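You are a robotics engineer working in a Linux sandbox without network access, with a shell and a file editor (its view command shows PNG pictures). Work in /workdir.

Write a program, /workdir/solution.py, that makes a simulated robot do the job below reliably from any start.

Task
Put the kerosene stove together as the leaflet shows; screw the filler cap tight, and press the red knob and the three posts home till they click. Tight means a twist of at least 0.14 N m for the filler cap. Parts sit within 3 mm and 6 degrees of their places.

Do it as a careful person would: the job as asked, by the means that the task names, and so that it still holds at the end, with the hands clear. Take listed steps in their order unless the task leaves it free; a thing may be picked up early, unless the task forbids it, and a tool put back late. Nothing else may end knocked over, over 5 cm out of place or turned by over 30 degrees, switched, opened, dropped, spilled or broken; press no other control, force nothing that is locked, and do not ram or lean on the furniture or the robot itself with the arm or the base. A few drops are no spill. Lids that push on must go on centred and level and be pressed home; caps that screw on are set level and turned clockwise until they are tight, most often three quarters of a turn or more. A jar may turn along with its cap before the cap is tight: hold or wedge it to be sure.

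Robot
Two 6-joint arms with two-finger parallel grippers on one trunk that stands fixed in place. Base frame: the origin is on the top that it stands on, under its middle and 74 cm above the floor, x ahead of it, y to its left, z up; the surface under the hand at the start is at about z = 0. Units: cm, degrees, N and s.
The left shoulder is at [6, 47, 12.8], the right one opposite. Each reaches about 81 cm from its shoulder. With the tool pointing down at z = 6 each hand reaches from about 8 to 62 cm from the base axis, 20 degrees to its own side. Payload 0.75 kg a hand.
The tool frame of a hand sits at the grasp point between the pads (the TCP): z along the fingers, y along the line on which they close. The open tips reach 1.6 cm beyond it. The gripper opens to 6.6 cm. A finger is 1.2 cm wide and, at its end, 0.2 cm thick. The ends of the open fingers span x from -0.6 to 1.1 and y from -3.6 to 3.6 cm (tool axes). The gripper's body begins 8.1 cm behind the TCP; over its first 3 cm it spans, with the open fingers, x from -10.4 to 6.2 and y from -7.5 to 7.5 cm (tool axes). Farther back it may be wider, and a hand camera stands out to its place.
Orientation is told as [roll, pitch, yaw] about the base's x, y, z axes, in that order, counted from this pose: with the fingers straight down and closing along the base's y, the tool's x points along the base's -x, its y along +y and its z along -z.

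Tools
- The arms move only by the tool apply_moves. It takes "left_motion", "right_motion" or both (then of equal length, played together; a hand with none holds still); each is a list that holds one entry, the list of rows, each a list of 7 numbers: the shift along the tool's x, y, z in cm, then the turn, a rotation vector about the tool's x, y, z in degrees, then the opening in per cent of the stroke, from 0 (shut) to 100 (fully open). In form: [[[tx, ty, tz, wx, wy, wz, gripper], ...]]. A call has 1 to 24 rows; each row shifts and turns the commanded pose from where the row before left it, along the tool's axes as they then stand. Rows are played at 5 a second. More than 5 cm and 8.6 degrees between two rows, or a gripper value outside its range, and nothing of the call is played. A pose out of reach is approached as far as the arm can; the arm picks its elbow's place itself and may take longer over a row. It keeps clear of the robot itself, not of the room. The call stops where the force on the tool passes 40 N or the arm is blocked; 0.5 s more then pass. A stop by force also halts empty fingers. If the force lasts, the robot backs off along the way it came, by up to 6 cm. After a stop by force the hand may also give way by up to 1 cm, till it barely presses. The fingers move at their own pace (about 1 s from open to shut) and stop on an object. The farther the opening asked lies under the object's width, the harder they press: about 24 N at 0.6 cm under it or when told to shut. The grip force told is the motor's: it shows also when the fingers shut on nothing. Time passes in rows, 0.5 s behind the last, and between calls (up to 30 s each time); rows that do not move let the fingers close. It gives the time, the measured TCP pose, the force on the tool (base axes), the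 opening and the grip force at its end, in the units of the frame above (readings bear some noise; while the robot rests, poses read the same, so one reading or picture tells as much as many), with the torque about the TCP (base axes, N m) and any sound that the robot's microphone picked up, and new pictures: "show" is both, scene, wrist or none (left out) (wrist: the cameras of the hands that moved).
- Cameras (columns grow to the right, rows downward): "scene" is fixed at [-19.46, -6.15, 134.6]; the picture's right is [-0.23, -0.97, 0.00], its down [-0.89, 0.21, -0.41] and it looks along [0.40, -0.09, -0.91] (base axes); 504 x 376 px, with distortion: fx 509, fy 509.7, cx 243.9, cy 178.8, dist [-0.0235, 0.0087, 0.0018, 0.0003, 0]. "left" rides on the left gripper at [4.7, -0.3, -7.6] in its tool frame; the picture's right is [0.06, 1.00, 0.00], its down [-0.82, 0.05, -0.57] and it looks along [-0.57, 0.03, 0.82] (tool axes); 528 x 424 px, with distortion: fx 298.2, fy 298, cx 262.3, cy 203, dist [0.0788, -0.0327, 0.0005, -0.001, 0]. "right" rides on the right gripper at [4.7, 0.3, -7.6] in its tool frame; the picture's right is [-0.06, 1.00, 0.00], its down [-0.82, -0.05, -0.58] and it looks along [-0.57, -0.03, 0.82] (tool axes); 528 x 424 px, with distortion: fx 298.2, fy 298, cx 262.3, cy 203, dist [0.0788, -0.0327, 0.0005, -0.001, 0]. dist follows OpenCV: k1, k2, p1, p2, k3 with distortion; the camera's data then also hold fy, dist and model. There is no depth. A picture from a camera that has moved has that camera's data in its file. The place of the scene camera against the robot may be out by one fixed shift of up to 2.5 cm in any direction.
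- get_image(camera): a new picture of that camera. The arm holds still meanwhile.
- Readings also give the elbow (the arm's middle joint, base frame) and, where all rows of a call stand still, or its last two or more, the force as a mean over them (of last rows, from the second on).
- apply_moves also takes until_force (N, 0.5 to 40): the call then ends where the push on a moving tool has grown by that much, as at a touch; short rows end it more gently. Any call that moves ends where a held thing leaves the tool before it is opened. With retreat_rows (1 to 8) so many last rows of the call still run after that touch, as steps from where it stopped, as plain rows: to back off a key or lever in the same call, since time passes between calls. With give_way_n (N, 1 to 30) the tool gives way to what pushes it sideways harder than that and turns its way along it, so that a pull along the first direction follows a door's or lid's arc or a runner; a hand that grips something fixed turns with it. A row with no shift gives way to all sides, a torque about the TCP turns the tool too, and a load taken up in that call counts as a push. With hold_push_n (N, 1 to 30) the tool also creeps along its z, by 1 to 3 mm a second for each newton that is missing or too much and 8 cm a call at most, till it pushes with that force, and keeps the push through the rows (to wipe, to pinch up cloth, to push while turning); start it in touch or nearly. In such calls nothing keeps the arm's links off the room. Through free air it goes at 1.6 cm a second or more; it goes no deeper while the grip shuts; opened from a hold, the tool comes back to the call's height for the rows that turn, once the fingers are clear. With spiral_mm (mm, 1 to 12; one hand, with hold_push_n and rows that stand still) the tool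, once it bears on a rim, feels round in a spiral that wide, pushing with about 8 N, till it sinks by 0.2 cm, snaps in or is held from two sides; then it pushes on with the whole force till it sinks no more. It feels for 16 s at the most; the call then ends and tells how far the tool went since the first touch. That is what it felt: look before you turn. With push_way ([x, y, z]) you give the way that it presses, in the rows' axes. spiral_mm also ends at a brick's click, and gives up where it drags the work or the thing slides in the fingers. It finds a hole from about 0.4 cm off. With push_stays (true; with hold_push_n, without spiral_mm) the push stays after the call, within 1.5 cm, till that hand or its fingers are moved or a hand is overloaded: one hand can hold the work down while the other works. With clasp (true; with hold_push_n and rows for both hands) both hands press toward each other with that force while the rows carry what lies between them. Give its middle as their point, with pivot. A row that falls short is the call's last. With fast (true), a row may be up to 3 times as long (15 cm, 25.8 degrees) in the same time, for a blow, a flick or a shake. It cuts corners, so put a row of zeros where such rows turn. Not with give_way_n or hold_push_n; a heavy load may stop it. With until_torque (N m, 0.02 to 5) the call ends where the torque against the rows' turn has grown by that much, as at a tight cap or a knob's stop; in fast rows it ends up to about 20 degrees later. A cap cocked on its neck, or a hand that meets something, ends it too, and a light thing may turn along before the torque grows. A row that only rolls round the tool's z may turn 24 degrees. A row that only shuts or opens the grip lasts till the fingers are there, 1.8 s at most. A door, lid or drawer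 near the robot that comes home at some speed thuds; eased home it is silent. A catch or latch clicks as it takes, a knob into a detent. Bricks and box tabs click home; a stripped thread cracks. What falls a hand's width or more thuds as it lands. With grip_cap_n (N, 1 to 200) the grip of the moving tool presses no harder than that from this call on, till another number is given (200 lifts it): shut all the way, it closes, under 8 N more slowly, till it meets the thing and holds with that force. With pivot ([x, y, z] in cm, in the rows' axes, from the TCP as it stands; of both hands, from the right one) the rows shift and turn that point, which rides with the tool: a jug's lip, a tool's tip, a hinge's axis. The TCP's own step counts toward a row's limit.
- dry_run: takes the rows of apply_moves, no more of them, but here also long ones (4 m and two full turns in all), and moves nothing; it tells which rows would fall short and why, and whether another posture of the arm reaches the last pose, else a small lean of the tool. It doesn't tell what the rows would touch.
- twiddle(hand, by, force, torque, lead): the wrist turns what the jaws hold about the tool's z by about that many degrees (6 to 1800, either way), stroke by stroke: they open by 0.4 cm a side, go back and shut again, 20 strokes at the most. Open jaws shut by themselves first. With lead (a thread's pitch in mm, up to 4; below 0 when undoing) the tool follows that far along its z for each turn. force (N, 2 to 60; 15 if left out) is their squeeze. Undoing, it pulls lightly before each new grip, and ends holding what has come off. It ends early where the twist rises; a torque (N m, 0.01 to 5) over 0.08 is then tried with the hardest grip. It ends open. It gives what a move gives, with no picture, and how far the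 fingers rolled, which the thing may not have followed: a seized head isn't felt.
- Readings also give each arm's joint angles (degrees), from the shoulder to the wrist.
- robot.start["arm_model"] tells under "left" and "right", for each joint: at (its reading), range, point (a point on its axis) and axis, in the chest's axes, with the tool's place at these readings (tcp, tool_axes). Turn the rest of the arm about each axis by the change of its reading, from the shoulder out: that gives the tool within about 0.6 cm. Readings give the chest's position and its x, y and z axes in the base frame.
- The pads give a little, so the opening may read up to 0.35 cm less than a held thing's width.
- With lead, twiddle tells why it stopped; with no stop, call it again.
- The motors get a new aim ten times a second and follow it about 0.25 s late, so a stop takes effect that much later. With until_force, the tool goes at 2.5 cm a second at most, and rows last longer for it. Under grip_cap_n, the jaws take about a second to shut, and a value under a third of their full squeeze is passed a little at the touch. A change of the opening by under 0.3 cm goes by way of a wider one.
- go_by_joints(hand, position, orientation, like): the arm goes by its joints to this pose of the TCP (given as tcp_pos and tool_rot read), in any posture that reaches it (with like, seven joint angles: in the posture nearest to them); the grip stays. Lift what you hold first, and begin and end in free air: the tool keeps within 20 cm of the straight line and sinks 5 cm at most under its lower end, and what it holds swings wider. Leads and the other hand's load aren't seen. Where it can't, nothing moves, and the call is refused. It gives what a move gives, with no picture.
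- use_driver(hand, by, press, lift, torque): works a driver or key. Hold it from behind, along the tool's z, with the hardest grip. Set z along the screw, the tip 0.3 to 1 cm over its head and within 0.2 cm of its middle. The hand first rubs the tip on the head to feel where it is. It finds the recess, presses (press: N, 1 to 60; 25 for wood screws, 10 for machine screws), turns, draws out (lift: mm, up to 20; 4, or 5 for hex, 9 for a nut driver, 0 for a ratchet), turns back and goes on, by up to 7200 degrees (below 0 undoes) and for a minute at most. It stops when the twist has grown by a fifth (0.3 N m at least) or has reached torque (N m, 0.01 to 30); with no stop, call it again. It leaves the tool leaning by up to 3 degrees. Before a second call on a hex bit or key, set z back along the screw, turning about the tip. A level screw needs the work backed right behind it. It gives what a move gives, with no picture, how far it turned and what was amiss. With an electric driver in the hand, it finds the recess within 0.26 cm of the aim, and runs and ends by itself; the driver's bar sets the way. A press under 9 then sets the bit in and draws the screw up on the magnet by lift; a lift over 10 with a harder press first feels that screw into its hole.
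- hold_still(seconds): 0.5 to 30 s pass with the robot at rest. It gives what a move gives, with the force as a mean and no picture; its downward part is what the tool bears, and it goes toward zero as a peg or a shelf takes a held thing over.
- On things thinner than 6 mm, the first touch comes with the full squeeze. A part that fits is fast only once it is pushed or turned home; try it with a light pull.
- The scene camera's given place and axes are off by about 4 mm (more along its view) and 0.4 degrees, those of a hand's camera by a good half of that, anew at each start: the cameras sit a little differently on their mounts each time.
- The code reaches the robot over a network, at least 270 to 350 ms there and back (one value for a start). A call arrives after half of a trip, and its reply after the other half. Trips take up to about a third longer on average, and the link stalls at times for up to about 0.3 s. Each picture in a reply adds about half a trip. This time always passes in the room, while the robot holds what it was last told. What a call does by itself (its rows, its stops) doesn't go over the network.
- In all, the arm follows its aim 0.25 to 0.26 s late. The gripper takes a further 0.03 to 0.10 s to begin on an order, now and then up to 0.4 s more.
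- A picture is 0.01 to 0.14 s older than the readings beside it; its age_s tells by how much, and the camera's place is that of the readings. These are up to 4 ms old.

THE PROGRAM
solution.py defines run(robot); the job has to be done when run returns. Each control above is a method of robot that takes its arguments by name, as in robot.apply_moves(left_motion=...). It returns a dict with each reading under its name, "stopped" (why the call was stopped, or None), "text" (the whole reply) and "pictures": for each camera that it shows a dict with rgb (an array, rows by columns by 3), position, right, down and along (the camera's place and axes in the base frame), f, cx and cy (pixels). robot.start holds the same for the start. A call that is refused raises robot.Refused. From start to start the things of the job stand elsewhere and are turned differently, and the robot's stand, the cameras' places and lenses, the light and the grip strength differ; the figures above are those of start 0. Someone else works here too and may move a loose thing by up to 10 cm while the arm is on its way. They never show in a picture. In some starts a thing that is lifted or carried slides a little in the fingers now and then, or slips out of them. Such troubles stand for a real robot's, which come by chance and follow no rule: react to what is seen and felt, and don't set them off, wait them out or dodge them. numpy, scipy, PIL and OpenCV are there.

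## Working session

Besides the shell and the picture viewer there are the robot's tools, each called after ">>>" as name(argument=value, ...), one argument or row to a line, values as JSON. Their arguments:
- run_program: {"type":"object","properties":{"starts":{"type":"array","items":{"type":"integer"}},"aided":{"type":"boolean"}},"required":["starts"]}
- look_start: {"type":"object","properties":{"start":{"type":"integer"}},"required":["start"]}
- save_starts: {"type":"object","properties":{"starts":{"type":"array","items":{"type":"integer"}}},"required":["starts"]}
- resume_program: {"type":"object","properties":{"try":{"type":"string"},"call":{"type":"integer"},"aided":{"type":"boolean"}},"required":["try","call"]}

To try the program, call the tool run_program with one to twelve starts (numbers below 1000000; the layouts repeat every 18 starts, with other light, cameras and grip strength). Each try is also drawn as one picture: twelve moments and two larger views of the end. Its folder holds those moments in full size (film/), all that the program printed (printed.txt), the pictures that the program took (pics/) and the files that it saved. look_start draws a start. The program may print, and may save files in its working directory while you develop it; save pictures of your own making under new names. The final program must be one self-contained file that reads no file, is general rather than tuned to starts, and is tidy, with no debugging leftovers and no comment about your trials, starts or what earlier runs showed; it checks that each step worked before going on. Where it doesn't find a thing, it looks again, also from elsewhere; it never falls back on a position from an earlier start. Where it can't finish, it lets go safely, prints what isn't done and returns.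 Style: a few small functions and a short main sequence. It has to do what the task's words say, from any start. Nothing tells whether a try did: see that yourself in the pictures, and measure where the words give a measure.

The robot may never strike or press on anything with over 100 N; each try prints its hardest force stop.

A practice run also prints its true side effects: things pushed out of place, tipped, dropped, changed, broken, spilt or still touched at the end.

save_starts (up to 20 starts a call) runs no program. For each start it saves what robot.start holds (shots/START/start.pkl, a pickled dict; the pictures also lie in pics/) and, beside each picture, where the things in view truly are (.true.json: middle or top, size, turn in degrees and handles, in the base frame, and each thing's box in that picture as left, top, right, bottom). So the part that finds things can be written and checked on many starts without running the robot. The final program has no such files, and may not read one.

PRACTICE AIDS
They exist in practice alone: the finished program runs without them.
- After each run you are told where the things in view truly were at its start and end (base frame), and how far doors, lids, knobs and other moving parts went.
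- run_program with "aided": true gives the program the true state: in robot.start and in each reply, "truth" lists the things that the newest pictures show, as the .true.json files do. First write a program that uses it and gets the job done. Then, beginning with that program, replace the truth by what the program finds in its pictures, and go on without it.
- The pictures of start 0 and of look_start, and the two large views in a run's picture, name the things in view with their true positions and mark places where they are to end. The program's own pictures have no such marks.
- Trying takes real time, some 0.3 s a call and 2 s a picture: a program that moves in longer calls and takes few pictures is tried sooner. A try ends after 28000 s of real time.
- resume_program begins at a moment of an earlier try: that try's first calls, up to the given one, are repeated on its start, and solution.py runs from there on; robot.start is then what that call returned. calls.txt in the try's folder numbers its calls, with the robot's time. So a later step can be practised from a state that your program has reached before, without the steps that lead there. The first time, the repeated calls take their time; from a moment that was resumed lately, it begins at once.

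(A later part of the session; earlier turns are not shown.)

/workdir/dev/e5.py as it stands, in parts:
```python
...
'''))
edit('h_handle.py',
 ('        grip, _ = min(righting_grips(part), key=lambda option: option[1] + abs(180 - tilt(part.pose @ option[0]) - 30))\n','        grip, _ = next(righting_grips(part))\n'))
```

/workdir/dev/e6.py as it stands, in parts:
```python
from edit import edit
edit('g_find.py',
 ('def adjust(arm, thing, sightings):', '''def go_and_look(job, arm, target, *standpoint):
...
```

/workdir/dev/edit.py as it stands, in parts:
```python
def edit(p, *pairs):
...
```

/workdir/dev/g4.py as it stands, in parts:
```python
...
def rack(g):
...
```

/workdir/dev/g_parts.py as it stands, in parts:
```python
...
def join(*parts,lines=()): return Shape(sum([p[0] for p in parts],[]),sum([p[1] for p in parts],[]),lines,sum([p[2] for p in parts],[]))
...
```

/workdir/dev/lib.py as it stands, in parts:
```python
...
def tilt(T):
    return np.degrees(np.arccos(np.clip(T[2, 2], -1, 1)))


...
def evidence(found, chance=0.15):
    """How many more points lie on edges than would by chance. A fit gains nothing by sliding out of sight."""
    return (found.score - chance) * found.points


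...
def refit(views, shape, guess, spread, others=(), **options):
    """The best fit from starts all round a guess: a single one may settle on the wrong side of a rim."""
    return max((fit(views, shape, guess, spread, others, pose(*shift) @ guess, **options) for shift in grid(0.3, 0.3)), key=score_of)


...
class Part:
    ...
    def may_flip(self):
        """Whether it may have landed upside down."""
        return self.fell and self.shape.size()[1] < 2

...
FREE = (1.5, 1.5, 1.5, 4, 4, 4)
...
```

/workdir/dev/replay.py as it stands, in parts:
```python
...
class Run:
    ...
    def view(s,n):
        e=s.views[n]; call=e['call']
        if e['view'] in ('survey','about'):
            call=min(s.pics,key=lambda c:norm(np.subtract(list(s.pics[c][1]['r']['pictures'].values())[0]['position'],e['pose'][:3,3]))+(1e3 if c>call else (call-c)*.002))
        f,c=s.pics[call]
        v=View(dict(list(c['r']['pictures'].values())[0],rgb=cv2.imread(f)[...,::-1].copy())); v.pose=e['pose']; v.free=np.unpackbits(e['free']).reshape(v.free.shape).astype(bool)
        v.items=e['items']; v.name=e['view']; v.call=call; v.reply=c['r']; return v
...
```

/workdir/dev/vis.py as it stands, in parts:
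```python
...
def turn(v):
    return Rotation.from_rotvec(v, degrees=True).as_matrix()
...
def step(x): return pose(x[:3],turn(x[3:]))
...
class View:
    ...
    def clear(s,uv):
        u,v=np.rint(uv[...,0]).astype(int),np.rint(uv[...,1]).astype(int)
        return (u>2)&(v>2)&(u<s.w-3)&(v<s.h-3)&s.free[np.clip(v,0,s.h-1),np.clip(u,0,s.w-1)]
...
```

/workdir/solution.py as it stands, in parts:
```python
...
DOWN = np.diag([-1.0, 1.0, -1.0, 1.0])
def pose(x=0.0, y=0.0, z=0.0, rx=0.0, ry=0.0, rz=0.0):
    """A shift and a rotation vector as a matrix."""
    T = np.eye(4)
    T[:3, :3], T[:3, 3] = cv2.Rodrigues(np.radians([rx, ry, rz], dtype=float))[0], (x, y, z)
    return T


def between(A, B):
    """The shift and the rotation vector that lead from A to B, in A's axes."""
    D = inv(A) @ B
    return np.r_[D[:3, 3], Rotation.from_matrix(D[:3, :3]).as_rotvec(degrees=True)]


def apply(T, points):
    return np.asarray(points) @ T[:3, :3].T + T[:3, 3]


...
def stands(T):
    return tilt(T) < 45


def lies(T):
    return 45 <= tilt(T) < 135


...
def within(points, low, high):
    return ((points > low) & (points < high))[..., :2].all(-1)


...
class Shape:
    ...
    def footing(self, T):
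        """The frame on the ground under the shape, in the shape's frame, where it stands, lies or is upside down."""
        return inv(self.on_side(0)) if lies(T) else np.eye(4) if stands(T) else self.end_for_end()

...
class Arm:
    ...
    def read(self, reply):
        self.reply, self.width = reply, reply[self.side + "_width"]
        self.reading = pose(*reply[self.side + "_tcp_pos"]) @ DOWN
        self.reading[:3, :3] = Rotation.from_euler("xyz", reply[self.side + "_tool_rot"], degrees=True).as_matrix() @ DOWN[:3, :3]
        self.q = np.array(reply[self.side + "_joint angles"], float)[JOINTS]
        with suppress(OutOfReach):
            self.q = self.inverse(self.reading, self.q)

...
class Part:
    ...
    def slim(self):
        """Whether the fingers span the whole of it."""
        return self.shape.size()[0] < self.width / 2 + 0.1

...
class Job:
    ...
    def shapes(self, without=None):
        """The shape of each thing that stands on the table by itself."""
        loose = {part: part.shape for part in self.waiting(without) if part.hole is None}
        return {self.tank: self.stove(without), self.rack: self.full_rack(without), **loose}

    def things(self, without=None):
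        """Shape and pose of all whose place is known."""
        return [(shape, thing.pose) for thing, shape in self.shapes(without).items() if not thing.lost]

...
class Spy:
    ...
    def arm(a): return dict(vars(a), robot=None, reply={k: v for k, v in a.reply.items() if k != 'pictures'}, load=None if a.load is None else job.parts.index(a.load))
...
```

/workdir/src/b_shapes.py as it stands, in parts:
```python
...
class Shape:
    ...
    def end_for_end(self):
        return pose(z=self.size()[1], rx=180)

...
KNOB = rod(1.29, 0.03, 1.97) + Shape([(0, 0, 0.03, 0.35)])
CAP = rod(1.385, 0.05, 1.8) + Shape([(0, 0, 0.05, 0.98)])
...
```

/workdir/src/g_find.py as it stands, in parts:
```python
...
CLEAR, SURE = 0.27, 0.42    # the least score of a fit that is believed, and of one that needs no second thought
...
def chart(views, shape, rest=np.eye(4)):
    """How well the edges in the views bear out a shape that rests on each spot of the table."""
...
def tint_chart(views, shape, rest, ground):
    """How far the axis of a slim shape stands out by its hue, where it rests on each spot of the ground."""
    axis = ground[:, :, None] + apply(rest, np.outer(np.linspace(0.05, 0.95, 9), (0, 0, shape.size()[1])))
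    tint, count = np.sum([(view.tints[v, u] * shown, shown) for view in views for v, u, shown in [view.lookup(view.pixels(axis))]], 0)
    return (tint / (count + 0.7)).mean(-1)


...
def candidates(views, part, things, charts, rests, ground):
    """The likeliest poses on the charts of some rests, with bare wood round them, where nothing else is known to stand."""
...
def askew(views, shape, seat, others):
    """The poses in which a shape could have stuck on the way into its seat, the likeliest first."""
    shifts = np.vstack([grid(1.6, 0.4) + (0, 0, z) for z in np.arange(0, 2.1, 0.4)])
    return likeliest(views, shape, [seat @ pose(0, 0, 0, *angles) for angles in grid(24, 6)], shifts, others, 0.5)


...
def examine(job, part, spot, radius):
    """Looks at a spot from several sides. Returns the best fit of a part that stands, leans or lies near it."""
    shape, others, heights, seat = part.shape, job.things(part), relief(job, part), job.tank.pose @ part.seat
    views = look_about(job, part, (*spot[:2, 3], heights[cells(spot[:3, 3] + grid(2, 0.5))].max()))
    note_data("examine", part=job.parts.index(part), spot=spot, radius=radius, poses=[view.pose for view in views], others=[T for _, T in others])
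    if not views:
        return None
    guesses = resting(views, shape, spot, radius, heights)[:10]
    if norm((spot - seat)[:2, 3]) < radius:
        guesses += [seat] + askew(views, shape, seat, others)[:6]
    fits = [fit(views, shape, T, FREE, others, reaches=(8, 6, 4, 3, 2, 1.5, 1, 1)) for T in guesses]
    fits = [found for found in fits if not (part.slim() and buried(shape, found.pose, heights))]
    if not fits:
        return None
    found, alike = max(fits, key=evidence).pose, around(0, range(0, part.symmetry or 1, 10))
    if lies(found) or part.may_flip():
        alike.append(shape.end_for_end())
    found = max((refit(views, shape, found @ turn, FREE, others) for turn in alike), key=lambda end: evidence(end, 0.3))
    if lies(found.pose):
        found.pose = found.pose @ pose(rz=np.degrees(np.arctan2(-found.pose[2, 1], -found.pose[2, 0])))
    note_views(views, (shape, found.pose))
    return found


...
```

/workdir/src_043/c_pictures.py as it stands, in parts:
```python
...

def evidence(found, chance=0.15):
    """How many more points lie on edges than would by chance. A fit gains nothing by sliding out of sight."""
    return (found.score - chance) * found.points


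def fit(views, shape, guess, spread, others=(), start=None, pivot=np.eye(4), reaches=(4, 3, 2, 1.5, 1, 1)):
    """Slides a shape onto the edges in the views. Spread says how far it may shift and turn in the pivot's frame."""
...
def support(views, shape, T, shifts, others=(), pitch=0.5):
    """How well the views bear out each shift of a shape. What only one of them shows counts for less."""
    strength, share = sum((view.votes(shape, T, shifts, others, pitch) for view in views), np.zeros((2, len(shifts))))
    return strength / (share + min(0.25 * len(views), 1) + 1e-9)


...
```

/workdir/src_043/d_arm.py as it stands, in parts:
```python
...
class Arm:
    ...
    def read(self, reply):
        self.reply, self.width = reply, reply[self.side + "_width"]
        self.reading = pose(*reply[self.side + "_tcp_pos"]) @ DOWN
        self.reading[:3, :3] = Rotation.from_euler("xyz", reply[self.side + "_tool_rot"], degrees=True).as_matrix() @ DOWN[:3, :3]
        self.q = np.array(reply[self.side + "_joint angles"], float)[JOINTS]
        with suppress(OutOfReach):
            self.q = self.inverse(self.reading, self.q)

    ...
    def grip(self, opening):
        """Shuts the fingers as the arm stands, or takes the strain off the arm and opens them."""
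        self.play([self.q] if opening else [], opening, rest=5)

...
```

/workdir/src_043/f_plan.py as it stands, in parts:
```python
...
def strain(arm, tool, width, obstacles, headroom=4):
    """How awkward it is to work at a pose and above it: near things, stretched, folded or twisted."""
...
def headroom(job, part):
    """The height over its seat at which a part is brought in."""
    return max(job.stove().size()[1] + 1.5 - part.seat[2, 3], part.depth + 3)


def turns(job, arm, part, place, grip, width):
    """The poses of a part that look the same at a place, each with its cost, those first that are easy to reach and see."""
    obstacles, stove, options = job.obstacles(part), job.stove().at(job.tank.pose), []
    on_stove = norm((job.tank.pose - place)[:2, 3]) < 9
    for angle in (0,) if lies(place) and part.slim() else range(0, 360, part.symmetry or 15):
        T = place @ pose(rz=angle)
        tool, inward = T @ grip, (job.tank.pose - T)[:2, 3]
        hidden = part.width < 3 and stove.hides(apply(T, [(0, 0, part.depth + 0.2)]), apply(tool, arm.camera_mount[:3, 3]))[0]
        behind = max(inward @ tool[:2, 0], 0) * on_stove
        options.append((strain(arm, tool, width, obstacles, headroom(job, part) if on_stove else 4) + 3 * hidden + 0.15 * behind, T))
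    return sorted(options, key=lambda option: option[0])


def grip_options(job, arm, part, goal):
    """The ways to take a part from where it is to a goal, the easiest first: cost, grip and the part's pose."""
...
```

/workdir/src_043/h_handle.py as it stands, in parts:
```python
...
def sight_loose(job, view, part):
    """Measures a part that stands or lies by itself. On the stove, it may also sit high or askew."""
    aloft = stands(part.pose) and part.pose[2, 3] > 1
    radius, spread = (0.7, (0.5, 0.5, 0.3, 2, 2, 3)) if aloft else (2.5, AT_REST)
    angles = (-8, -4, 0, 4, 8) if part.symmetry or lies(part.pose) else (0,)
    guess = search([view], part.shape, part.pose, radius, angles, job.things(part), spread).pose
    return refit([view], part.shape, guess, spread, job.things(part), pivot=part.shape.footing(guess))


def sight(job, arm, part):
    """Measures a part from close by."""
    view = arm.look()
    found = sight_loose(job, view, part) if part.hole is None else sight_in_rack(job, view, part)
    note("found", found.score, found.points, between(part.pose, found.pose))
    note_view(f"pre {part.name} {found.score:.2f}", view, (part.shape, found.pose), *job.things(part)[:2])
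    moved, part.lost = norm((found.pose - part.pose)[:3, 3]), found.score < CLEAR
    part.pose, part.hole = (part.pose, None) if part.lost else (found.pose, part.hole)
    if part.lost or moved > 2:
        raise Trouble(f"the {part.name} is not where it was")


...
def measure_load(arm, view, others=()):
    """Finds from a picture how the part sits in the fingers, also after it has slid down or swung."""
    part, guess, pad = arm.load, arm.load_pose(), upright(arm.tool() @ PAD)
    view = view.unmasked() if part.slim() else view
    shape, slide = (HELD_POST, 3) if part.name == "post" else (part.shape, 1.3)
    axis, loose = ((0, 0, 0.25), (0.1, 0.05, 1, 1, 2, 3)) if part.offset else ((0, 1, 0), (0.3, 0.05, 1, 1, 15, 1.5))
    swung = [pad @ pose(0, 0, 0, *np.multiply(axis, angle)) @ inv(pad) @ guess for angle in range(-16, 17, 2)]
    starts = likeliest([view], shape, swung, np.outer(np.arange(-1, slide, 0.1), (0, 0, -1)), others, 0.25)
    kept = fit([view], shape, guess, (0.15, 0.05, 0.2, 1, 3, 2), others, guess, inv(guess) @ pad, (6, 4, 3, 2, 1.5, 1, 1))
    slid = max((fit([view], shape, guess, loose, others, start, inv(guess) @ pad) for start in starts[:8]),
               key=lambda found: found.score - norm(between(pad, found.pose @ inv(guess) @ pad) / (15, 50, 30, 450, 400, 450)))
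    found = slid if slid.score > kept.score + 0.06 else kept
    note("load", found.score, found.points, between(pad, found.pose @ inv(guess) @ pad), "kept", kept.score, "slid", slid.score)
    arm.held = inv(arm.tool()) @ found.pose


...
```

```bash
cd /workdir/dev; cat > t51.py <<'EOF'
from replay import *
cases=[('044_start1',[31,32,33,34],'up'),('044_start11',[32,33,34,35],'up'),('044_start1',[35],'up'),('044_start11',[36],'up'),('044_start8',[82,83,84,85],'lying'),('044_start8',[86],'lying'),('044_start8',[87],'lying'),('044_start1',[36],'lying'),('044_start11',[37],'lying'),
 ('044_start1',[37],'down'),('044_start8',[88],'down'),('044_start11',[38],'down'),('044_start3',[42],'up')]
runs={}
for name,ns,what in cases:
    r=runs.setdefault(name,None) or Run(name); runs[name]=r
    views=[r.view(n) for n in ns]; T=views[0].items[0]
    ends=[refit(views,CAP,T@t,FREE if len(ns)>1 else (.5,.5,.3,2,2,3)) for t in (np.eye(4),CAP.end_for_end())]
    print(name,ns[0],what,[(round(tilt(e.pose)),round(float(e.score),2),e.points,round(float(evidence(e,.3)),1),round(float(evidence(e,.4)),1)) for e in ends],flush=True)
import glob
for d in sorted(glob.glob('/workdir/runs/040_*')):
    r=Run(os.path.basename(d))
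    for n,v in r.views.items():
        if v['view'].startswith(('pre cap','pre knob')) and float(v['view'].split()[-1])>.3:
            S=CAP if 'cap' in v['view'] else KNOB; views=[r.view(n)]; T=views[0].items[0]
            ends=[refit(views,S,T@t,(.5,.5,.3,2,2,3)) for t in (np.eye(4),S.end_for_end())]
            print(d[-3:],v['view'],[(round(float(evidence(e,.3)),1),round(float(evidence(e,.4)),1)) for e in ends],flush=True)
EOF
timeout 280 python3 t51.py
```

```text
044_start1 31 up [(177, 0.48, 357, 63.6, 27.9), (2, 0.59, 263, 75.7, 49.4)]
044_start11 32 up [(177, 0.44, 356, 48.9, 13.3), (3, 0.52, 263, 57.1, 30.8)]
044_start1 35 up [(178, 0.55, 84, 20.9, 12.5), (2, 0.7, 60, 24.0, 18.0)]
044_start11 36 up [(178, 0.49, 85, 16.3, 7.8), (2, 0.65, 61, 21.3, 15.2)]
044_start8 82 lying [(89, 0.52, 353, 77.0, 41.7), (93, 0.54, 265, 63.1, 36.6)]
044_start8 86 lying [(89, 0.64, 66, 22.7, 16.1), (91, 0.69, 74, 28.7, 21.3)]
044_start8 87 lying [(90, 0.62, 65, 20.5, 14.0), (90, 0.53, 89, 20.5, 11.6)]
044_start1 36 lying [(90, 0.6, 50, 14.9, 9.9), (90, 0.6, 50, 14.8, 9.8)]
044_start11 37 lying [(90, 0.52, 66, 14.7, 8.1), (89, 0.62, 89, 28.4, 19.5)]
044_start1 37 down [(1, 0.74, 64, 28.2, 21.8), (179, 0.67, 88, 32.2, 23.4)]
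044_start8 88 down [(1, 0.71, 63, 25.8, 19.5), (179, 0.66, 87, 31.6, 22.9)]
044_start11 38 down [(1, 0.67, 64, 23.6, 17.2), (179, 0.58, 88, 24.2, 15.4)]
044_start3 42 up [(1, 0.56, 64, 16.4, 10.0), (179, 0.44, 88, 12.0, 3.2)]
128 pre knob 0.55 [(15.2, 9.2), (14.2, 6.8)]
128 pre cap 0.70 [(24.9, 18.8), (21.0, 12.5)]
129 pre knob 0.60 [(18.5, 12.3), (15.2, 7.6)]
129 pre cap 0.53 [(18.4, 12.0), (12.9, 4.1)]
130 pre knob 0.62 [(24.6, 18.4), (21.2, 13.6)]
130 pre cap 0.61 [(21.0, 14.6), (16.2, 7.4)]
131 pre knob 0.59 [(18.8, 12.6), (16.4, 8.8)]
131 pre cap 0.62 [(21.6, 15.1), (16.8, 8.0)]
132 pre knob 0.46 [(11.8, 5.6), (10.1, 2.5)]
132 pre cap 0.62 [(13.3, 9.3), (8.9, 2.5)]
133 pre knob 0.58 [(18.2, 12.1), (18.2, 10.7)]
133 pre cap 0.45 [(12.1, 5.7), (8.7, -0.1)]
134 pre knob 0.56 [(17.3, 11.2), (15.3, 7.8)]
134 pre cap 0.70 [(25.1, 18.8), (21.0, 12.3)]
135 pre knob 0.56 [(16.4, 10.4), (13.7, 6.3)]
135 pre cap 0.68 [(24.3, 17.9), (20.6, 11.8)]
136 pre knob 0.54 [(15.7, 9.5), (12.3, 4.8)]
136 pre cap 0.61 [(22.1, 15.5), (17.3, 8.4)]
137 pre knob 0.43 [(8.3, 2.0), (4.7, -2.9)]
137 pre knob 0.52 [(16.2, 10.1), (14.4, 6.9)]
137 pre cap 0.61 [(20.7, 14.2), (15.8, 6.9)]
138 pre knob 0.48 [(17.6, 11.3), (14.3, 6.6)]
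138 pre cap 0.67 [(24.8, 18.6), (20.5, 11.9)]
139 pre knob 0.58 [(20.0, 13.9), (17.1, 9.6)]
139 pre cap 0.53 [(19.6, 13.2), (15.3, 6.5)]
```

```bash
cd /workdir/dev; python3 - <<'EOF'
from edit import edit
edit('h_handle.py',
('''On the stove, it may also sit high or askew."""''','''On the stove it may sit high or askew, and after a fall upside down."""'''),
('''    return refit([view], part.shape, guess, spread, job.things(part), pivot=part.shape.footing(guess))
''','''    ends = [guess, guess @ part.shape.end_for_end()] if part.may_flip() and not lies(guess) else [guess]
    return max((refit([view], part.shape, T, spread, job.things(part), pivot=part.shape.footing(T)) for T in ends), key=firm_evidence)
'''),
('''    moved, part.lost = norm((found.pose - part.pose)[:3, 3]), found.score < CLEAR
''','''    moved = norm((found.pose - part.pose)[:3, 3]) > 2 or stands(found.pose) != stands(part.pose)
    part.lost = found.score < CLEAR
'''),
('if part.lost or moved > 2:','if part.lost or moved:'))
edit('c_pictures.py',
('''def evidence(found, chance=0.15):
    """How many more points lie on edges than would by chance. A fit gains nothing by sliding out of sight."""
    return (found.score - chance) * found.points
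''','''def evidence(found):
    """How many more points lie on edges than would by chance. A fit gains nothing by sliding out of sight."""
    return (found.score - 0.15) * found.points


def firm_evidence(found):
    """The same for poses that look nearly alike: an edge that only one of them has counts against it unless it is clear."""
    return (found.score - 0.32) * found.points
'''))
edit('g_find.py',('key=lambda end: evidence(end, 0.3))','key=firm_evidence)'))
EOF
cd ..; grep -n "evidence(" src/*.py | grep -v "def "; python3 build.py final; python3 - <<'EOF'
import ast,re,collections
src=open('/workdir/solution.py').read(); t=ast.parse(src)
print(len(src.splitlines()),'lines; longest',sorted(((len(l),i+1) for i,l in enumerate(src.splitlines())),reverse=True)[:25])
words=collections.Counter(re.findall(r'\w+',src))
for n in ast.walk(t):
    if isinstance(n,(ast.FunctionDef,ast.ClassDef)) and words[n.name]<2: print('unused def',n.name)
    if isinstance(n,(ast.Import,ast.ImportFrom)):
        for a in n.names:
            if words[a.asname or a.name]<2: print('unused import',a.name)
for n in t.body:
    if isinstance(n,ast.Assign):
        for x in ast.walk(n.targets[0]):
            if isinstance(x,ast.Name) and words[x.id]<2: print('unused const',x.id)
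for f in ast.walk(t):
    if isinstance(f,ast.FunctionDef):
        st={x.id for x in ast.walk(f) if isinstance(x,ast.Name) and isinstance(x.ctx,ast.Store)}|{a.arg for a in f.args.args}
        ld={x.id for x in ast.walk(f) if isinstance(x,ast.Name) and isinstance(x.ctx,ast.Load)}
        u=st-ld-{'_','self'}
        if u: print('unused local',f.name,u)
import builtins
defined=set(dir(builtins))|{x.id for x in ast.walk(t) if isinstance(x,ast.Name) and isinstance(x.ctx,ast.Store)}|{a.arg for x in ast.walk(t) if isinstance(x,ast.arguments) for a in x.args+([x.vararg] if x.vararg else [])+([x.kwarg] if x.kwarg else [])}|{n.name for n in ast.walk(t) if isinstance(n,(ast.FunctionDef,ast.ClassDef,ast.ExceptHandler))}|{a.asname or a.name for n in ast.walk(t) if isinstance(n,(ast.Import,ast.ImportFrom)) for a in n.names}
print('undefined',{x.id for x in ast.walk(t) if isinstance(x,ast.Name)}-defined)
print('note' in src, [ (f.name,f.end_lineno-f.lineno+1) for f in ast.walk(t) if isinstance(f,ast.FunctionDef) and f.end_lineno-f.lineno>18])
EOF
sed -n 1,94p src/c_pictures.py
```

```text
src/h_handle.py:15:    found = far if evidence(far) > 1.25 * evidence(near) and far.score > near.score else near
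src/i_fit.py:17:        found = moved if evidence(moved) > 1.25 * evidence(found) and moved.score > found.score else found
1689 lines; longest [(135, 1016), (134, 1245), (134, 1230), (134, 986), (134, 956), (134, 278), (133, 799), (133, 401), (132, 1444), (131, 1125), (131, 420), (130, 915), (130, 510), (129, 1164), (129, 923), (129, 518), (128, 1583), (128, 1536), (127, 1364), (127, 1290), (126, 1358), (126, 797), (126, 754), (126, 703), (126, 531)]
unused def run
unused def __add__
undefined set()
False [('fit', 21), ('calibrate', 20), ('examine', 20), ('grasp', 21), ('put_on', 20), ('stroke', 21), ('__init__', 20)]
# ---------------------------------------------------------------- pictures

AT_REST = (0.5, 0.5, 0.06, 0.15, 0.15, 3.0)     # how far the pose of a thing on the table may differ from a guess


class View:
    """A picture, with the camera's pose and with the pixels that the fingers leave free."""

    def __init__(self, picture):
        self.rgb = picture["rgb"]
        self.focal, self.centre = np.array([picture["f"], picture["fy"]]), np.array([picture["cx"], picture["cy"]])
        self.distortion = np.array(picture["dist"], float)
        self.pose = pose(*picture["position"])
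        self.pose[:3, :3] = Rotation.from_matrix(np.transpose([picture[k] for k in ("right", "down", "along")])).as_matrix()
        soft = cv2.GaussianBlur(np.log(self.rgb.astype(np.float32) + 25), (0, 0), 0.9)
        self.slopes = [cv2.Sobel(soft, -1, dx, 1 - dx, scale=1 / 8) for dx in (1, 0)]
        self.free = np.ones(self.rgb.shape[:2], bool)

    def rays(self, pixels):
        lens = np.array([[self.focal[0], 0, self.centre[0]], [0, self.focal[1], self.centre[1]], [0, 0, 1]])
        flat = cv2.undistortPoints(np.reshape(pixels, (-1, 1, 2)).astype(float), lens, self.distortion)[:, 0]
        return np.c_[flat, np.ones(len(flat))] @ self.pose[:3, :3].T

    def mask(self, hides):
        """Leaves out the pixels whose rays, from the camera on, a function calls hidden."""
        height, breadth = self.free.shape
        hidden = hides(self.pose[:3, 3], self.rays(np.mgrid[1.5:breadth:4, 1.5:height:4].T))
        hidden = cv2.dilate(hidden.reshape(height // 4, -1).astype(np.uint8), np.ones((3, 3), np.uint8))
        self.free &= cv2.resize(hidden, (breadth, height), interpolation=cv2.INTER_NEAREST) == 0

    def mask_fingers(self, tool, width):
        def hides(eye, rays):
            eye, rays = apply(inv(tool), eye), rays @ tool[:3, :3]
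            return np.any([finger_gap(eye + rays * (z - eye[2]) / rays[:, 2:], width) < 0.05 for z in np.arange(1.57, -6.8, -0.3)], 0)
        self.mask(hides)

    def mask_shape(self, shape, T):
        self.mask(lambda eye, rays: shape.hides(apply(inv(T), eye + 40 * rays), apply(inv(T), eye)))

    def unmasked(self):
        view = copy(self)
        view.free = np.ones_like(self.free)
        return view

    def pixels(self, points):
        local = apply(inv(self.pose), points)
        x, y = (np.clip(local[..., i] / np.maximum(local[..., 2], 0.5), -1.3, 1.3) for i in (0, 1))
        k1, k2, p1, p2, k3 = self.distortion
        r2 = x * x + y * y
        k = 1 + r2 * (k1 + r2 * (k2 + r2 * k3))
        bent = [x * k + 2 * p1 * x * y + p2 * (r2 + 2 * x * x), y * k + p1 * (r2 + 2 * y * y) + 2 * p2 * x * y]
        return np.stack(bent, -1) * self.focal + self.centre

    def lookup(self, pixels):
        """Row and column of each pixel, and whether the picture shows it."""
        height, breadth = self.free.shape
        u, v = (np.clip(np.rint(pixels[..., i]).astype(int), 2, n - 3) for i, n in enumerate((breadth, height)))
        return v, u, (u > 2) & (v > 2) & (u < breadth - 3) & (v < height - 3) & self.free[v, u]

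    def outline(self, shape, T, others=(), pitch=0.25):
        """The edge points of a shape that nothing hides, and the normal of each in the picture."""
        points, ways = shape.edges(apply(inv(T), self.pose[:3, 3]), pitch)
        points, ways = apply(T, points), ways @ T[:3, :3].T
        for cover, place in ((shape, T), *others):
            shown = ~cover.hides(apply(inv(place), points), apply(inv(place), self.pose[:3, 3]))
            points, ways = points[shown], ways[shown]
        along = self.pixels(points + 0.01 * ways) - self.pixels(points)
        return points, along[:, ::-1] * (1, -1) / (norm(along, axis=1, keepdims=True) + 1e-9)

    def nearest_edges(self, pixels, normals, reach):
        """How far along each normal the nearest clear edge lies, and how clear it is."""
        steps = np.arange(-np.ceil(2.5 * reach) - 1, np.ceil(2.5 * reach) + 1.1, 0.5)
        spots = (pixels[:, None] + steps[:, None] * normals[:, None]).astype(np.float32)
        slopes = [cv2.remap(slope, spots, None, cv2.INTER_LINEAR) for slope in self.slopes]
        strength = edge_strength(*slopes, normals[:, :1, None], normals[:, 1:, None])
        before, here, after = strength[:, :-2], strength[:, 1:-1], strength[:, 2:]
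        clear = (here > before) * (here >= after) * here / (here + 0.04)
        best = np.arange(len(pixels)), np.argmax(clear * np.exp(-0.5 * (steps[1:-1] / reach) ** 2), axis=1)
        fine = 0.25 * (before - after)[best] / np.minimum((before - 2 * here + after)[best], -1e-9)
        return steps[best[1] + 1] + np.clip(fine, -0.25, 0.25), clear[best]

    @cached_property
    def edge_maps(self):
        """For twelve directions: how much stronger the edges near each pixel are along it than across it."""
        maps = [edge_strength(*self.slopes, *np.float32(polar(1, a))) for a in range(0, 180, 15)]
        wide = np.array([cv2.GaussianBlur(cv2.dilate(m / (m + 0.04), np.ones((5, 5))), (0, 0), 1.2) for m in maps])
        return wide - np.roll(wide, 6, axis=0)

    @cached_property
    def tints(self):
        """How far the hue of each pixel stands out from its surroundings, from 0 to 1."""
        ratio = cv2.GaussianBlur(np.log(self.rgb + 10.0), (0, 0), 1) - np.log(cv2.medianBlur(self.rgb, 31) + 10.0)
        return ratio.var(-1) / (ratio.var(-1) + 0.002)
```

```bash
cd /workdir; cp -r src src_044; awk 'length>120 && !/^ *note/ {print FILENAME":"FNR":"$0}' src/[a-i]_*.py | sed 's/^src\///'
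```

```text
c_pictures.py:14:        self.pose[:3, :3] = Rotation.from_matrix(np.transpose([picture[k] for k in ("right", "down", "along")])).as_matrix()
c_pictures.py:34:            return np.any([finger_gap(eye + rays * (z - eye[2]) / rays[:, 2:], width) < 0.05 for z in np.arange(1.57, -6.8, -0.3)], 0)
c_pictures.py:128:    """The same for poses that look nearly alike: an edge that only one of them has counts against it unless it is clear."""
c_pictures.py:157:    return max((fit(views, shape, guess, spread, others, pose(*shift) @ guess, **options) for shift in grid(0.3, 0.3)), key=score_of)
c_pictures.py:176:    starts = likeliest(views, shape, [guess @ up @ pose(rz=angle) @ inv(up) for angle in turns], shifts, others, 0.5 + radius / 10)
d_arm.py:16:        self.zero, self.limits, points, axes = (np.array(model[k], float)[JOINTS] for k in ("at", "range", "point", "axis"))
d_arm.py:87:        self.reading[:3, :3] = Rotation.from_euler("xyz", reply[self.side + "_tool_rot"], degrees=True).as_matrix() @ DOWN[:3, :3]
d_arm.py:95:        self.tool_mount = inv(guess) @ refit([view], finger_edges(self.width), guess, [0.3] * 6, reaches=(6, 4, 3, 2, 1, 1)).pose
d_arm.py:108:        self.read(self.robot.go_by_joints(hand=self.side, position=self.command[:3, 3].tolist(), orientation=angles.tolist()))
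e_parts.py:85:        return [part for part in self.parts if not part.placed and part not in (without, self.right.load, self.left.load)]
e_parts.py:101:        seen = [apply(thing.pose, shape.surface()) for thing, shape in self.shapes(without).items() if thing.pose is not None]
f_plan.py:40:    bends = np.maximum([(60 - elbow) / 20, (q[2] - 145) / 10, (35 - q[4]) / 15, (abs(q[5]) - 130) / 25, (19 - room) / 1.5], 0)
f_plan.py:57:        yield pose(1, 0, part.level, ry=32) @ DOWN @ inv(PAD), 25   # by the very tips, which get nearest to the arm's base
f_plan.py:77:    """The poses of a part that look the same at a place, each with its cost, those first that are easy to reach and see."""
f_plan.py:83:        hidden = part.width < 3 and stove.hides(apply(T, [(0, 0, part.depth + 0.2)]), apply(tool, arm.camera_mount[:3, 3]))[0]
f_plan.py:85:        options.append((strain(arm, tool, width, obstacles, headroom(job, part) if on_stove else 4) + 3 * hidden + 0.15 * behind, T))
g_find.py:13:    """The tool's pose from which the camera sees a point, just beyond the fingertips. Azimuth 0 leans to the shoulder."""
g_find.py:39:        seen = [root @ between(arm.hand(q, x[:12]) @ arm.camera_mount @ T, place(x)) for (q, T, _), root in zip(sightings, roots)]
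g_find.py:48:    """Looks at a thing from several sides to learn how far the arm truly is from its readings, and which way the thing faces."""
g_find.py:56:            found = max((fit([view], shape, found.pose @ turn, FREE) for turn in around(0, range(0, 360, 60))), key=score_of)
g_find.py:75:        return support(seeing, shape, pose(*middle) @ rest, (tile - middle).reshape(-1, 3), pitch=1).reshape(tile.shape[:2])
g_find.py:82:    tint, count = np.sum([(view.tints[v, u] * shown, shown) for view in views for v, u, shown in [view.lookup(view.pixels(axis))]], 0)
g_find.py:113:    colours = np.vstack([(0, 0, 0), *(view.rgb[v, u][shown] for view in views for v, u, shown in [view.lookup(view.pixels(points))])])
g_find.py:118:    """The likeliest poses on the charts of some rests, with bare wood round them, where nothing else is known to stand."""
g_find.py:143:    charts, options = {name: chart(views, shape, pose(z=0.5)) for name, shape in {part.name: part.shape for part in parts}.items()}, []
g_find.py:205:    return tuple(np.clip(np.rint(2 * (points - TABLE[0, 0])[..., i]).astype(int), 0, TABLE.shape[i] - 1) for i in (0, 1))
g_find.py:254:    for distance, azimuth, lean in ((24, 0, 0), (24, -60, 20), (24, 60, 20), (24, 0, 25), (30, -25, 45), (30, 25, 45), (34, 0, 0)):
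g_find.py:286:    """Where a part may stand or lie after a fall near a point. A large one shows by its edges, a slim one by its hue."""
g_find.py:295:    return candidates(views, part, things, [odds * tint_chart(views, part.shape, rest, ground) for rest in rests], rests, ground)
g_find.py:316:        if found and found.score > SURE - 0.05 * part.misses * (not part.slim() and within(found.pose[:3, 3], *job.area)):
h_handle.py:38:    """Measures a part that stands or lies by itself. On the stove it may sit high or askew, and after a fall upside down."""
h_handle.py:44:    return max((refit([view], part.shape, T, spread, job.things(part), pivot=part.shape.footing(T)) for T in ends), key=firm_evidence)
h_handle.py:61:    """Goes near a part for the first grip that leaves the robot room, passing over some after failures. Returns that grip, if any."""
h_handle.py:107:    kept = fit([view], shape, guess, (0.15, 0.05, 0.2, 1, 3, 2), others, guess, inv(guess) @ pad, (6, 4, 3, 2, 1.5, 1, 1))
h_handle.py:109:               key=lambda found: found.score - norm(between(pad, found.pose @ inv(guess) @ pad) / (15, 50, 30, 450, 400, 450)))
h_handle.py:147:    return [pose(*spots[i]) for i in np.argsort(cost) if room[i] > 3 and 15 < spots[i, 0] < 52 and -60 < spots[i, 1] < 20]
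h_handle.py:165:    """Puts a part on that of some places to which an arm can best bring it, under a cost. Returns whether there was one."""
h_handle.py:166:    plans = [([option for option in grip_options(job, arm, part, place) if option[0] < limit], place) for place in places]
h_handle.py:180:    rests = [pose(rz=angle) @ inv(part.shape.footing(part.pose)) for angle in (range(0, 360, 60) if lies(part.pose) else [0])]
h_handle.py:186:    """Stands up a part that has fallen over, by quarter turns. A short one goes on the tank, which leaves the gripper room."""
h_handle.py:191:        move(job, arm, part, [place @ part.shape.on_side(angle) for place in on_tank for angle in range(0, 360, 45)], 20)
i_fit.py:6:AIMS = [(-0.04, 0), (-0.09, -0.04), (-0.04, 0.05), (0.03, -0.04), (-0.16, -0.08), (0.05, 0.08)]    # one for each attempt
i_fit.py:44:    """Carries the held part over the stove, and turns its seat to suit. The plate would hide the tubes, so it stops short first."""
i_fit.py:75:    """Takes the held part straight down to a height over its seat. Returns the height at which it is held up, if it is."""
i_fit.py:139:    found = fit([view], part.shape, seat, (0.15, 0.15, 0.3, 2, 2, 2), [(job.stove(part), stove)], reaches=(8, 6, 4, 3, 2, 1, 1))
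i_fit.py:193:    """Grips the cap and turns it, step by step. Returns whether the twist has risen, and stayed high as the fingers went on."""
```

```bash
cd /workdir; cp solution.py /tmp/before.py; python3 - <<'EOF'
import re
# (file, line, text at which the second line begins) ; indentation follows the innermost open bracket
W=[('c_pictures',34,'for z in np.arange'),('c_pictures',157,'for shift in grid'),('c_pictures',176,'shifts, others, 0.5 +'),
('d_arm',16,'for k in ("at"'),('d_arm',87,'degrees=True'),('d_arm',95,'reaches=('),('d_arm',108,'orientation='),
('e_parts',85,'if not part.placed'),('e_parts',101,'for thing, shape'),
('f_plan',40,'(abs(q[5])'),('f_plan',83,'apply(tool, arm.camera_mount'),('f_plan',85,'+ 3 * hidden'),
('g_find',39,'for (q, T, _)'),('g_find',56,'for turn in around'),('g_find',82,'for view in views'),('g_find',113,'for view in views'),
('g_find',205,'for i in (0, 1)'),('g_find',254,'(30, -25, 45)'),
('h_handle',44,'for T in ends'),('h_handle',107,'others, guess, inv'),('h_handle',147,'if room[i] > 3'),('h_handle',166,'for place in places'),('h_handle',180,'for angle in'),('h_handle',191,'for place in on_tank'),
('i_fit',139,'reaches=(')]
files={}
for f,n,mark in W:
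    L=files.setdefault(f,open(f'src/{f}.py').read().split('\n')); l=L[n-1]; i=l.index(mark); st=[]
    for j,c in enumerate(l[:i]):
        if c in '([{': st.append(j)
        elif c in ')]}': st.pop()
    L[n-1]=l[:i].rstrip()+'\n'+' '*(st[-1]+1)+l[i:]
for f,L in files.items(): open(f'src/{f}.py','w').write('\n'.join(L))
import sys; sys.path.insert(0,'dev')
from edit import edit
edit('c_pictures.py',
('''        self.pose[:3, :3] = Rotation.from_matrix(np.transpose([picture[k] for k in ("right", "down", "along")])).as_matrix()''',
 '''        axes = np.transpose([picture[k] for k in ("right", "down", "along")])
        self.pose[:3, :3] = Rotation.from_matrix(axes).as_matrix()'''),
('The same for poses that look nearly alike: an edge that only one of them has counts against it unless it is clear.','The same for poses that look nearly alike: an edge that only one of them has must be clear to count for it.'))
edit('d_arm.py',
(('        self.reading[:3, :3] = Rotation.from_euler','        self.q = np.array(reply'),'''        turn = Rotation.from_euler("xyz", reply[self.side + "_tool_rot"], degrees=True)
        self.reading[:3, :3] = turn.as_matrix() @ DOWN[:3, :3]
'''))
edit('f_plan.py',
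("# by the very tips, which get nearest to the arm's base","# the very tips get nearest to the arm's base"),
('The poses of a part that look the same at a place, each with its cost, those first that are easy to reach and see.','The poses of a part that look the same at a place, with their costs, the easiest to reach and see first.'),
(('        options.append((strain(','    return sorted(options, key=lambda option: option[0])\n\n\ndef grip_options'),'''        cost = strain(arm, tool, width, obstacles, headroom(job, part) if on_stove else 4)
        options.append((cost + 3 * hidden + 0.15 * behind, T))
'''))
edit('g_find.py',
("The tool's pose from which the camera sees a point, just beyond the fingertips. Azimuth 0 leans to the shoulder.","The tool's pose that shows a point just beyond the fingertips. Azimuth 0 leans to the shoulder."),
('Looks at a thing from several sides to learn how far the arm truly is from its readings, and which way the thing faces.','Looks at a thing from several sides to learn how it faces, and how far the arm truly is from its readings.'),
('''        return support(seeing, shape, pose(*middle) @ rest, (tile - middle).reshape(-1, 3), pitch=1).reshape(tile.shape[:2])''',
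 '''        shifts = (tile - middle).reshape(-1, 3)
        return support(seeing, shape, pose(*middle) @ rest, shifts, pitch=1).reshape(tile.shape[:2])'''),
('The likeliest poses on the charts of some rests, with bare wood round them, where nothing else is known to stand.','The likeliest poses on the charts of some rests, with bare wood round them, where no other thing stands.'),
('''    charts, options = {name: chart(views, shape, pose(z=0.5)) for name, shape in {part.name: part.shape for part in parts}.items()}, []
''','''    shapes, options = {part.name: part.shape for part in parts}, []
    charts = {name: chart(views, shape, pose(z=0.5)) for name, shape in shapes.items()}
'''),
('Where a part may stand or lie after a fall near a point. A large one shows by its edges, a slim one by its hue.','Where a part may be after a fall near a point. A large one shows by its edges, a slim one by its hue.'),
('''    return candidates(views, part, things, [odds * tint_chart(views, part.shape, rest, ground) for rest in rests], rests, ground)''',
 '''    charts = [odds * tint_chart(views, part.shape, rest, ground) for rest in rests]
    return candidates(views, part, things, charts, rests, ground)'''),
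('''        if found and found.score > SURE - 0.05 * part.misses * (not part.slim() and within(found.pose[:3, 3], *job.area)):''',
 '''        lenient = found is not None and not part.slim() and within(found.pose[:3, 3], *job.area)
        if found and found.score > SURE - 0.05 * part.misses * lenient:'''))
edit('h_handle.py',
('Measures a part that stands or lies by itself. On the stove it may sit high or askew, and after a fall upside down.','Measures a part outside the rack. On the stove it may sit high or askew, and after a fall upside down.'),
('Goes near a part for the first grip that leaves the robot room, passing over some after failures. Returns that grip, if any.','Goes near a part for the first grip that has room, passing over some after failures. Returns that grip.'),
('''    slid = max((fit([view], shape, guess, loose, others, start, inv(guess) @ pad) for start in starts[:8]),
               key=lambda found: found.score - norm(between(pad, found.pose @ inv(guess) @ pad) / (15, 50, 30, 450, 400, 450)))''',
'''    slid = max((fit([view], shape, guess, loose, others, start, pivot) for start in starts[:8]),
               key=lambda found: found.score - norm(between(pad, found.pose @ pivot) / (15, 50, 30, 450, 400, 450)))'''),
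(('    kept = fit([view], shape, guess, (0.15','    slid = max('),'''    pivot = inv(guess) @ pad
    kept = fit([view], shape, guess, (0.15, 0.05, 0.2, 1, 3, 2), others, guess, pivot, (6, 4, 3, 2, 1.5, 1, 1))
'''),
('Puts a part on that of some places to which an arm can best bring it, under a cost. Returns whether there was one.','Puts a part on the easiest of some places, under a limit to the cost. Returns whether there was one.'),
('Stands up a part that has fallen over, by quarter turns. A short one goes on the tank, which leaves the gripper room.','Stands up a fallen part by quarter turns. A short one goes on the tank, which leaves the gripper room.'))
edit('i_fit.py',
('(0.05, 0.08)]    # one for each attempt','(0.05, 0.08)]   # by attempt'),
('Carries the held part over the stove, and turns its seat to suit. The plate would hide the tubes, so it stops short first.','Carries the held part over its seat, turned to suit. The plate would hide the tubes, so it looks first.'),
('Takes the held part straight down to a height over its seat. Returns the height at which it is held up, if it is.','Takes the held part straight down to a height over its seat. Returns where it is held up, if it is.'),
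('Grips the cap and turns it, step by step. Returns whether the twist has risen, and stayed high as the fingers went on.','Grips the cap and turns it, step by step. Returns whether the twist has risen and then stayed high.'))
EOF
python3 build.py final; awk 'length>120 {print FNR":"$0}' solution.py; python3 - <<'EOF'
import ast,difflib
def canon(p):
    t=ast.parse(open(p).read())
    for n in ast.walk(t):
        if isinstance(n,(ast.FunctionDef,ast.ClassDef)) and ast.get_docstring(n) and len(n.body)>1: n.body=n.body[1:]
    return ast.unparse(t).splitlines()
print('\n'.join(l[:200] for l in difflib.unified_diff(canon('/tmp/before.py'),canon('/workdir/solution.py'),n=0,lineterm='') if not l.startswith('@@')))
EOF
python3 -c "import solution"; sed -n '/^def draw_back/,$p' solution.py | tail -45
```

```text
--- 
+++ 
-        self.pose[:3, :3] = Rotation.from_matrix(np.transpose([picture[k] for k in ('right', 'down', 'along')])).as_matrix()
+        axes = np.transpose([picture[k] for k in ('right', 'down', 'along')])
+        self.pose[:3, :3] = Rotation.from_matrix(axes).as_matrix()
-        self.reading[:3, :3] = Rotation.from_euler('xyz', reply[self.side + '_tool_rot'], degrees=True).as_matrix() @ DOWN[:3, :3]
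+        turn = Rotation.from_euler('xyz', reply[self.side + '_tool_rot'], degrees=True)
+        self.reading[:3, :3] = turn.as_matrix() @ DOWN[:3, :3]
-        options.append((strain(arm, tool, width, obstacles, headroom(job, part) if on_stove else 4) + 3 * hidden + 0.15 * behind, T))
+        cost = strain(arm, tool, width, obstacles, headroom(job, part) if on_stove else 4)
+        options.append((cost + 3 * hidden + 0.15 * behind, T))
-        return support(seeing, shape, pose(*middle) @ rest, (tile - middle).reshape(-1, 3), pitch=1).reshape(tile.shape[:2])
+        shifts = (tile - middle).reshape(-1, 3)
+        return support(seeing, shape, pose(*middle) @ rest, shifts, pitch=1).reshape(tile.shape[:2])
-    charts, options = ({name: chart(views, shape, pose(z=0.5)) for name, shape in {part.name: part.shape for part in parts}.items()}, [])
+    shapes, options = ({part.name: part.shape for part in parts}, [])
+    charts = {name: chart(views, shape, pose(z=0.5)) for name, shape in shapes.items()}
-    return candidates(views, part, things, [odds * tint_chart(views, part.shape, rest, ground) for rest in rests], rests, ground)
+    charts = [odds * tint_chart(views, part.shape, rest, ground) for rest in rests]
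+    return candidates(views, part, things, charts, rests, ground)
-        if found and found.score > SURE - 0.05 * part.misses * (not part.slim() and within(found.pose[:3, 3], *job.area)):
+        lenient = found is not None and (not part.slim()) and within(found.pose[:3, 3], *job.area)
+        if found and found.score > SURE - 0.05 * part.misses * lenient:
-    kept = fit([view], shape, guess, (0.15, 0.05, 0.2, 1, 3, 2), others, guess, inv(guess) @ pad, (6, 4, 3, 2, 1.5, 1, 1))
-    slid = max((fit([view], shape, guess, loose, others, start, inv(guess) @ pad) for start in starts[:8]), key=lambda found: found.score - norm(between(pad, found.pose @ inv(guess) @ pad) / (15, 50,
+    pivot = inv(guess) @ pad
+    kept = fit([view], shape, guess, (0.15, 0.05, 0.2, 1, 3, 2), others, guess, pivot, (6, 4, 3, 2, 1.5, 1, 1))
+    slid = max((fit([view], shape, guess, loose, others, start, pivot) for start in starts[:8]), key=lambda found: found.score - norm(between(pad, found.pose @ pivot) / (15, 50, 30, 450, 400, 450)))
    draw_back(job.right)
    if job.left.load or abs(job.left.q - PARKED).max() > 5:
        draw_back(job.left)
        park(job, job.left)
    if job.right.load is not part or part.failures % len(AIMS) == 0 or not stands(job.right.load_pose()):
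        put_down(job, job.right)


def assemble(job, part):
    """Fits one part and checks it. It tries again where a step has not worked."""
    arm = job.right
    while True:
        try:
            locate(job, part)
            if not part.placed:
                if not arm.load:
                    fetch(job, part)
                put_on(job, arm)
            check(job, arm, part)
            if part.name == "cap":
                screw_tight(job, arm, part)
            return
        except Trouble as trouble:
            part.failures += 1
            if part.failures == ATTEMPTS or part.misses == SEARCHES:
                raise
            recover(job, part)


def run(robot):
    job = Job(robot)
    to_do = list(job.parts)
    try:
        park(job, job.left)
        while to_do:
            assemble(job, to_do[0])
            part = to_do.pop(0)
            if part.fell:
                part.fell, to_do = False, job.stack() + to_do
    except (Trouble, robot.Refused) as trouble:
        print(f"Stopped: {trouble}. Not fitted: {', '.join(part.name for part in to_do)}.")
    for arm in (job.left, job.right):
        with suppress(Trouble, robot.Refused):
            draw_back(arm)
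            park(job, arm)
```

```bash
cd /workdir; cp -r src src_045; cp solution.py final_045.py; md5sum solution.py
```

```text
2a6846663c821d1060e7e598a1e5bd0b  solution.py
```

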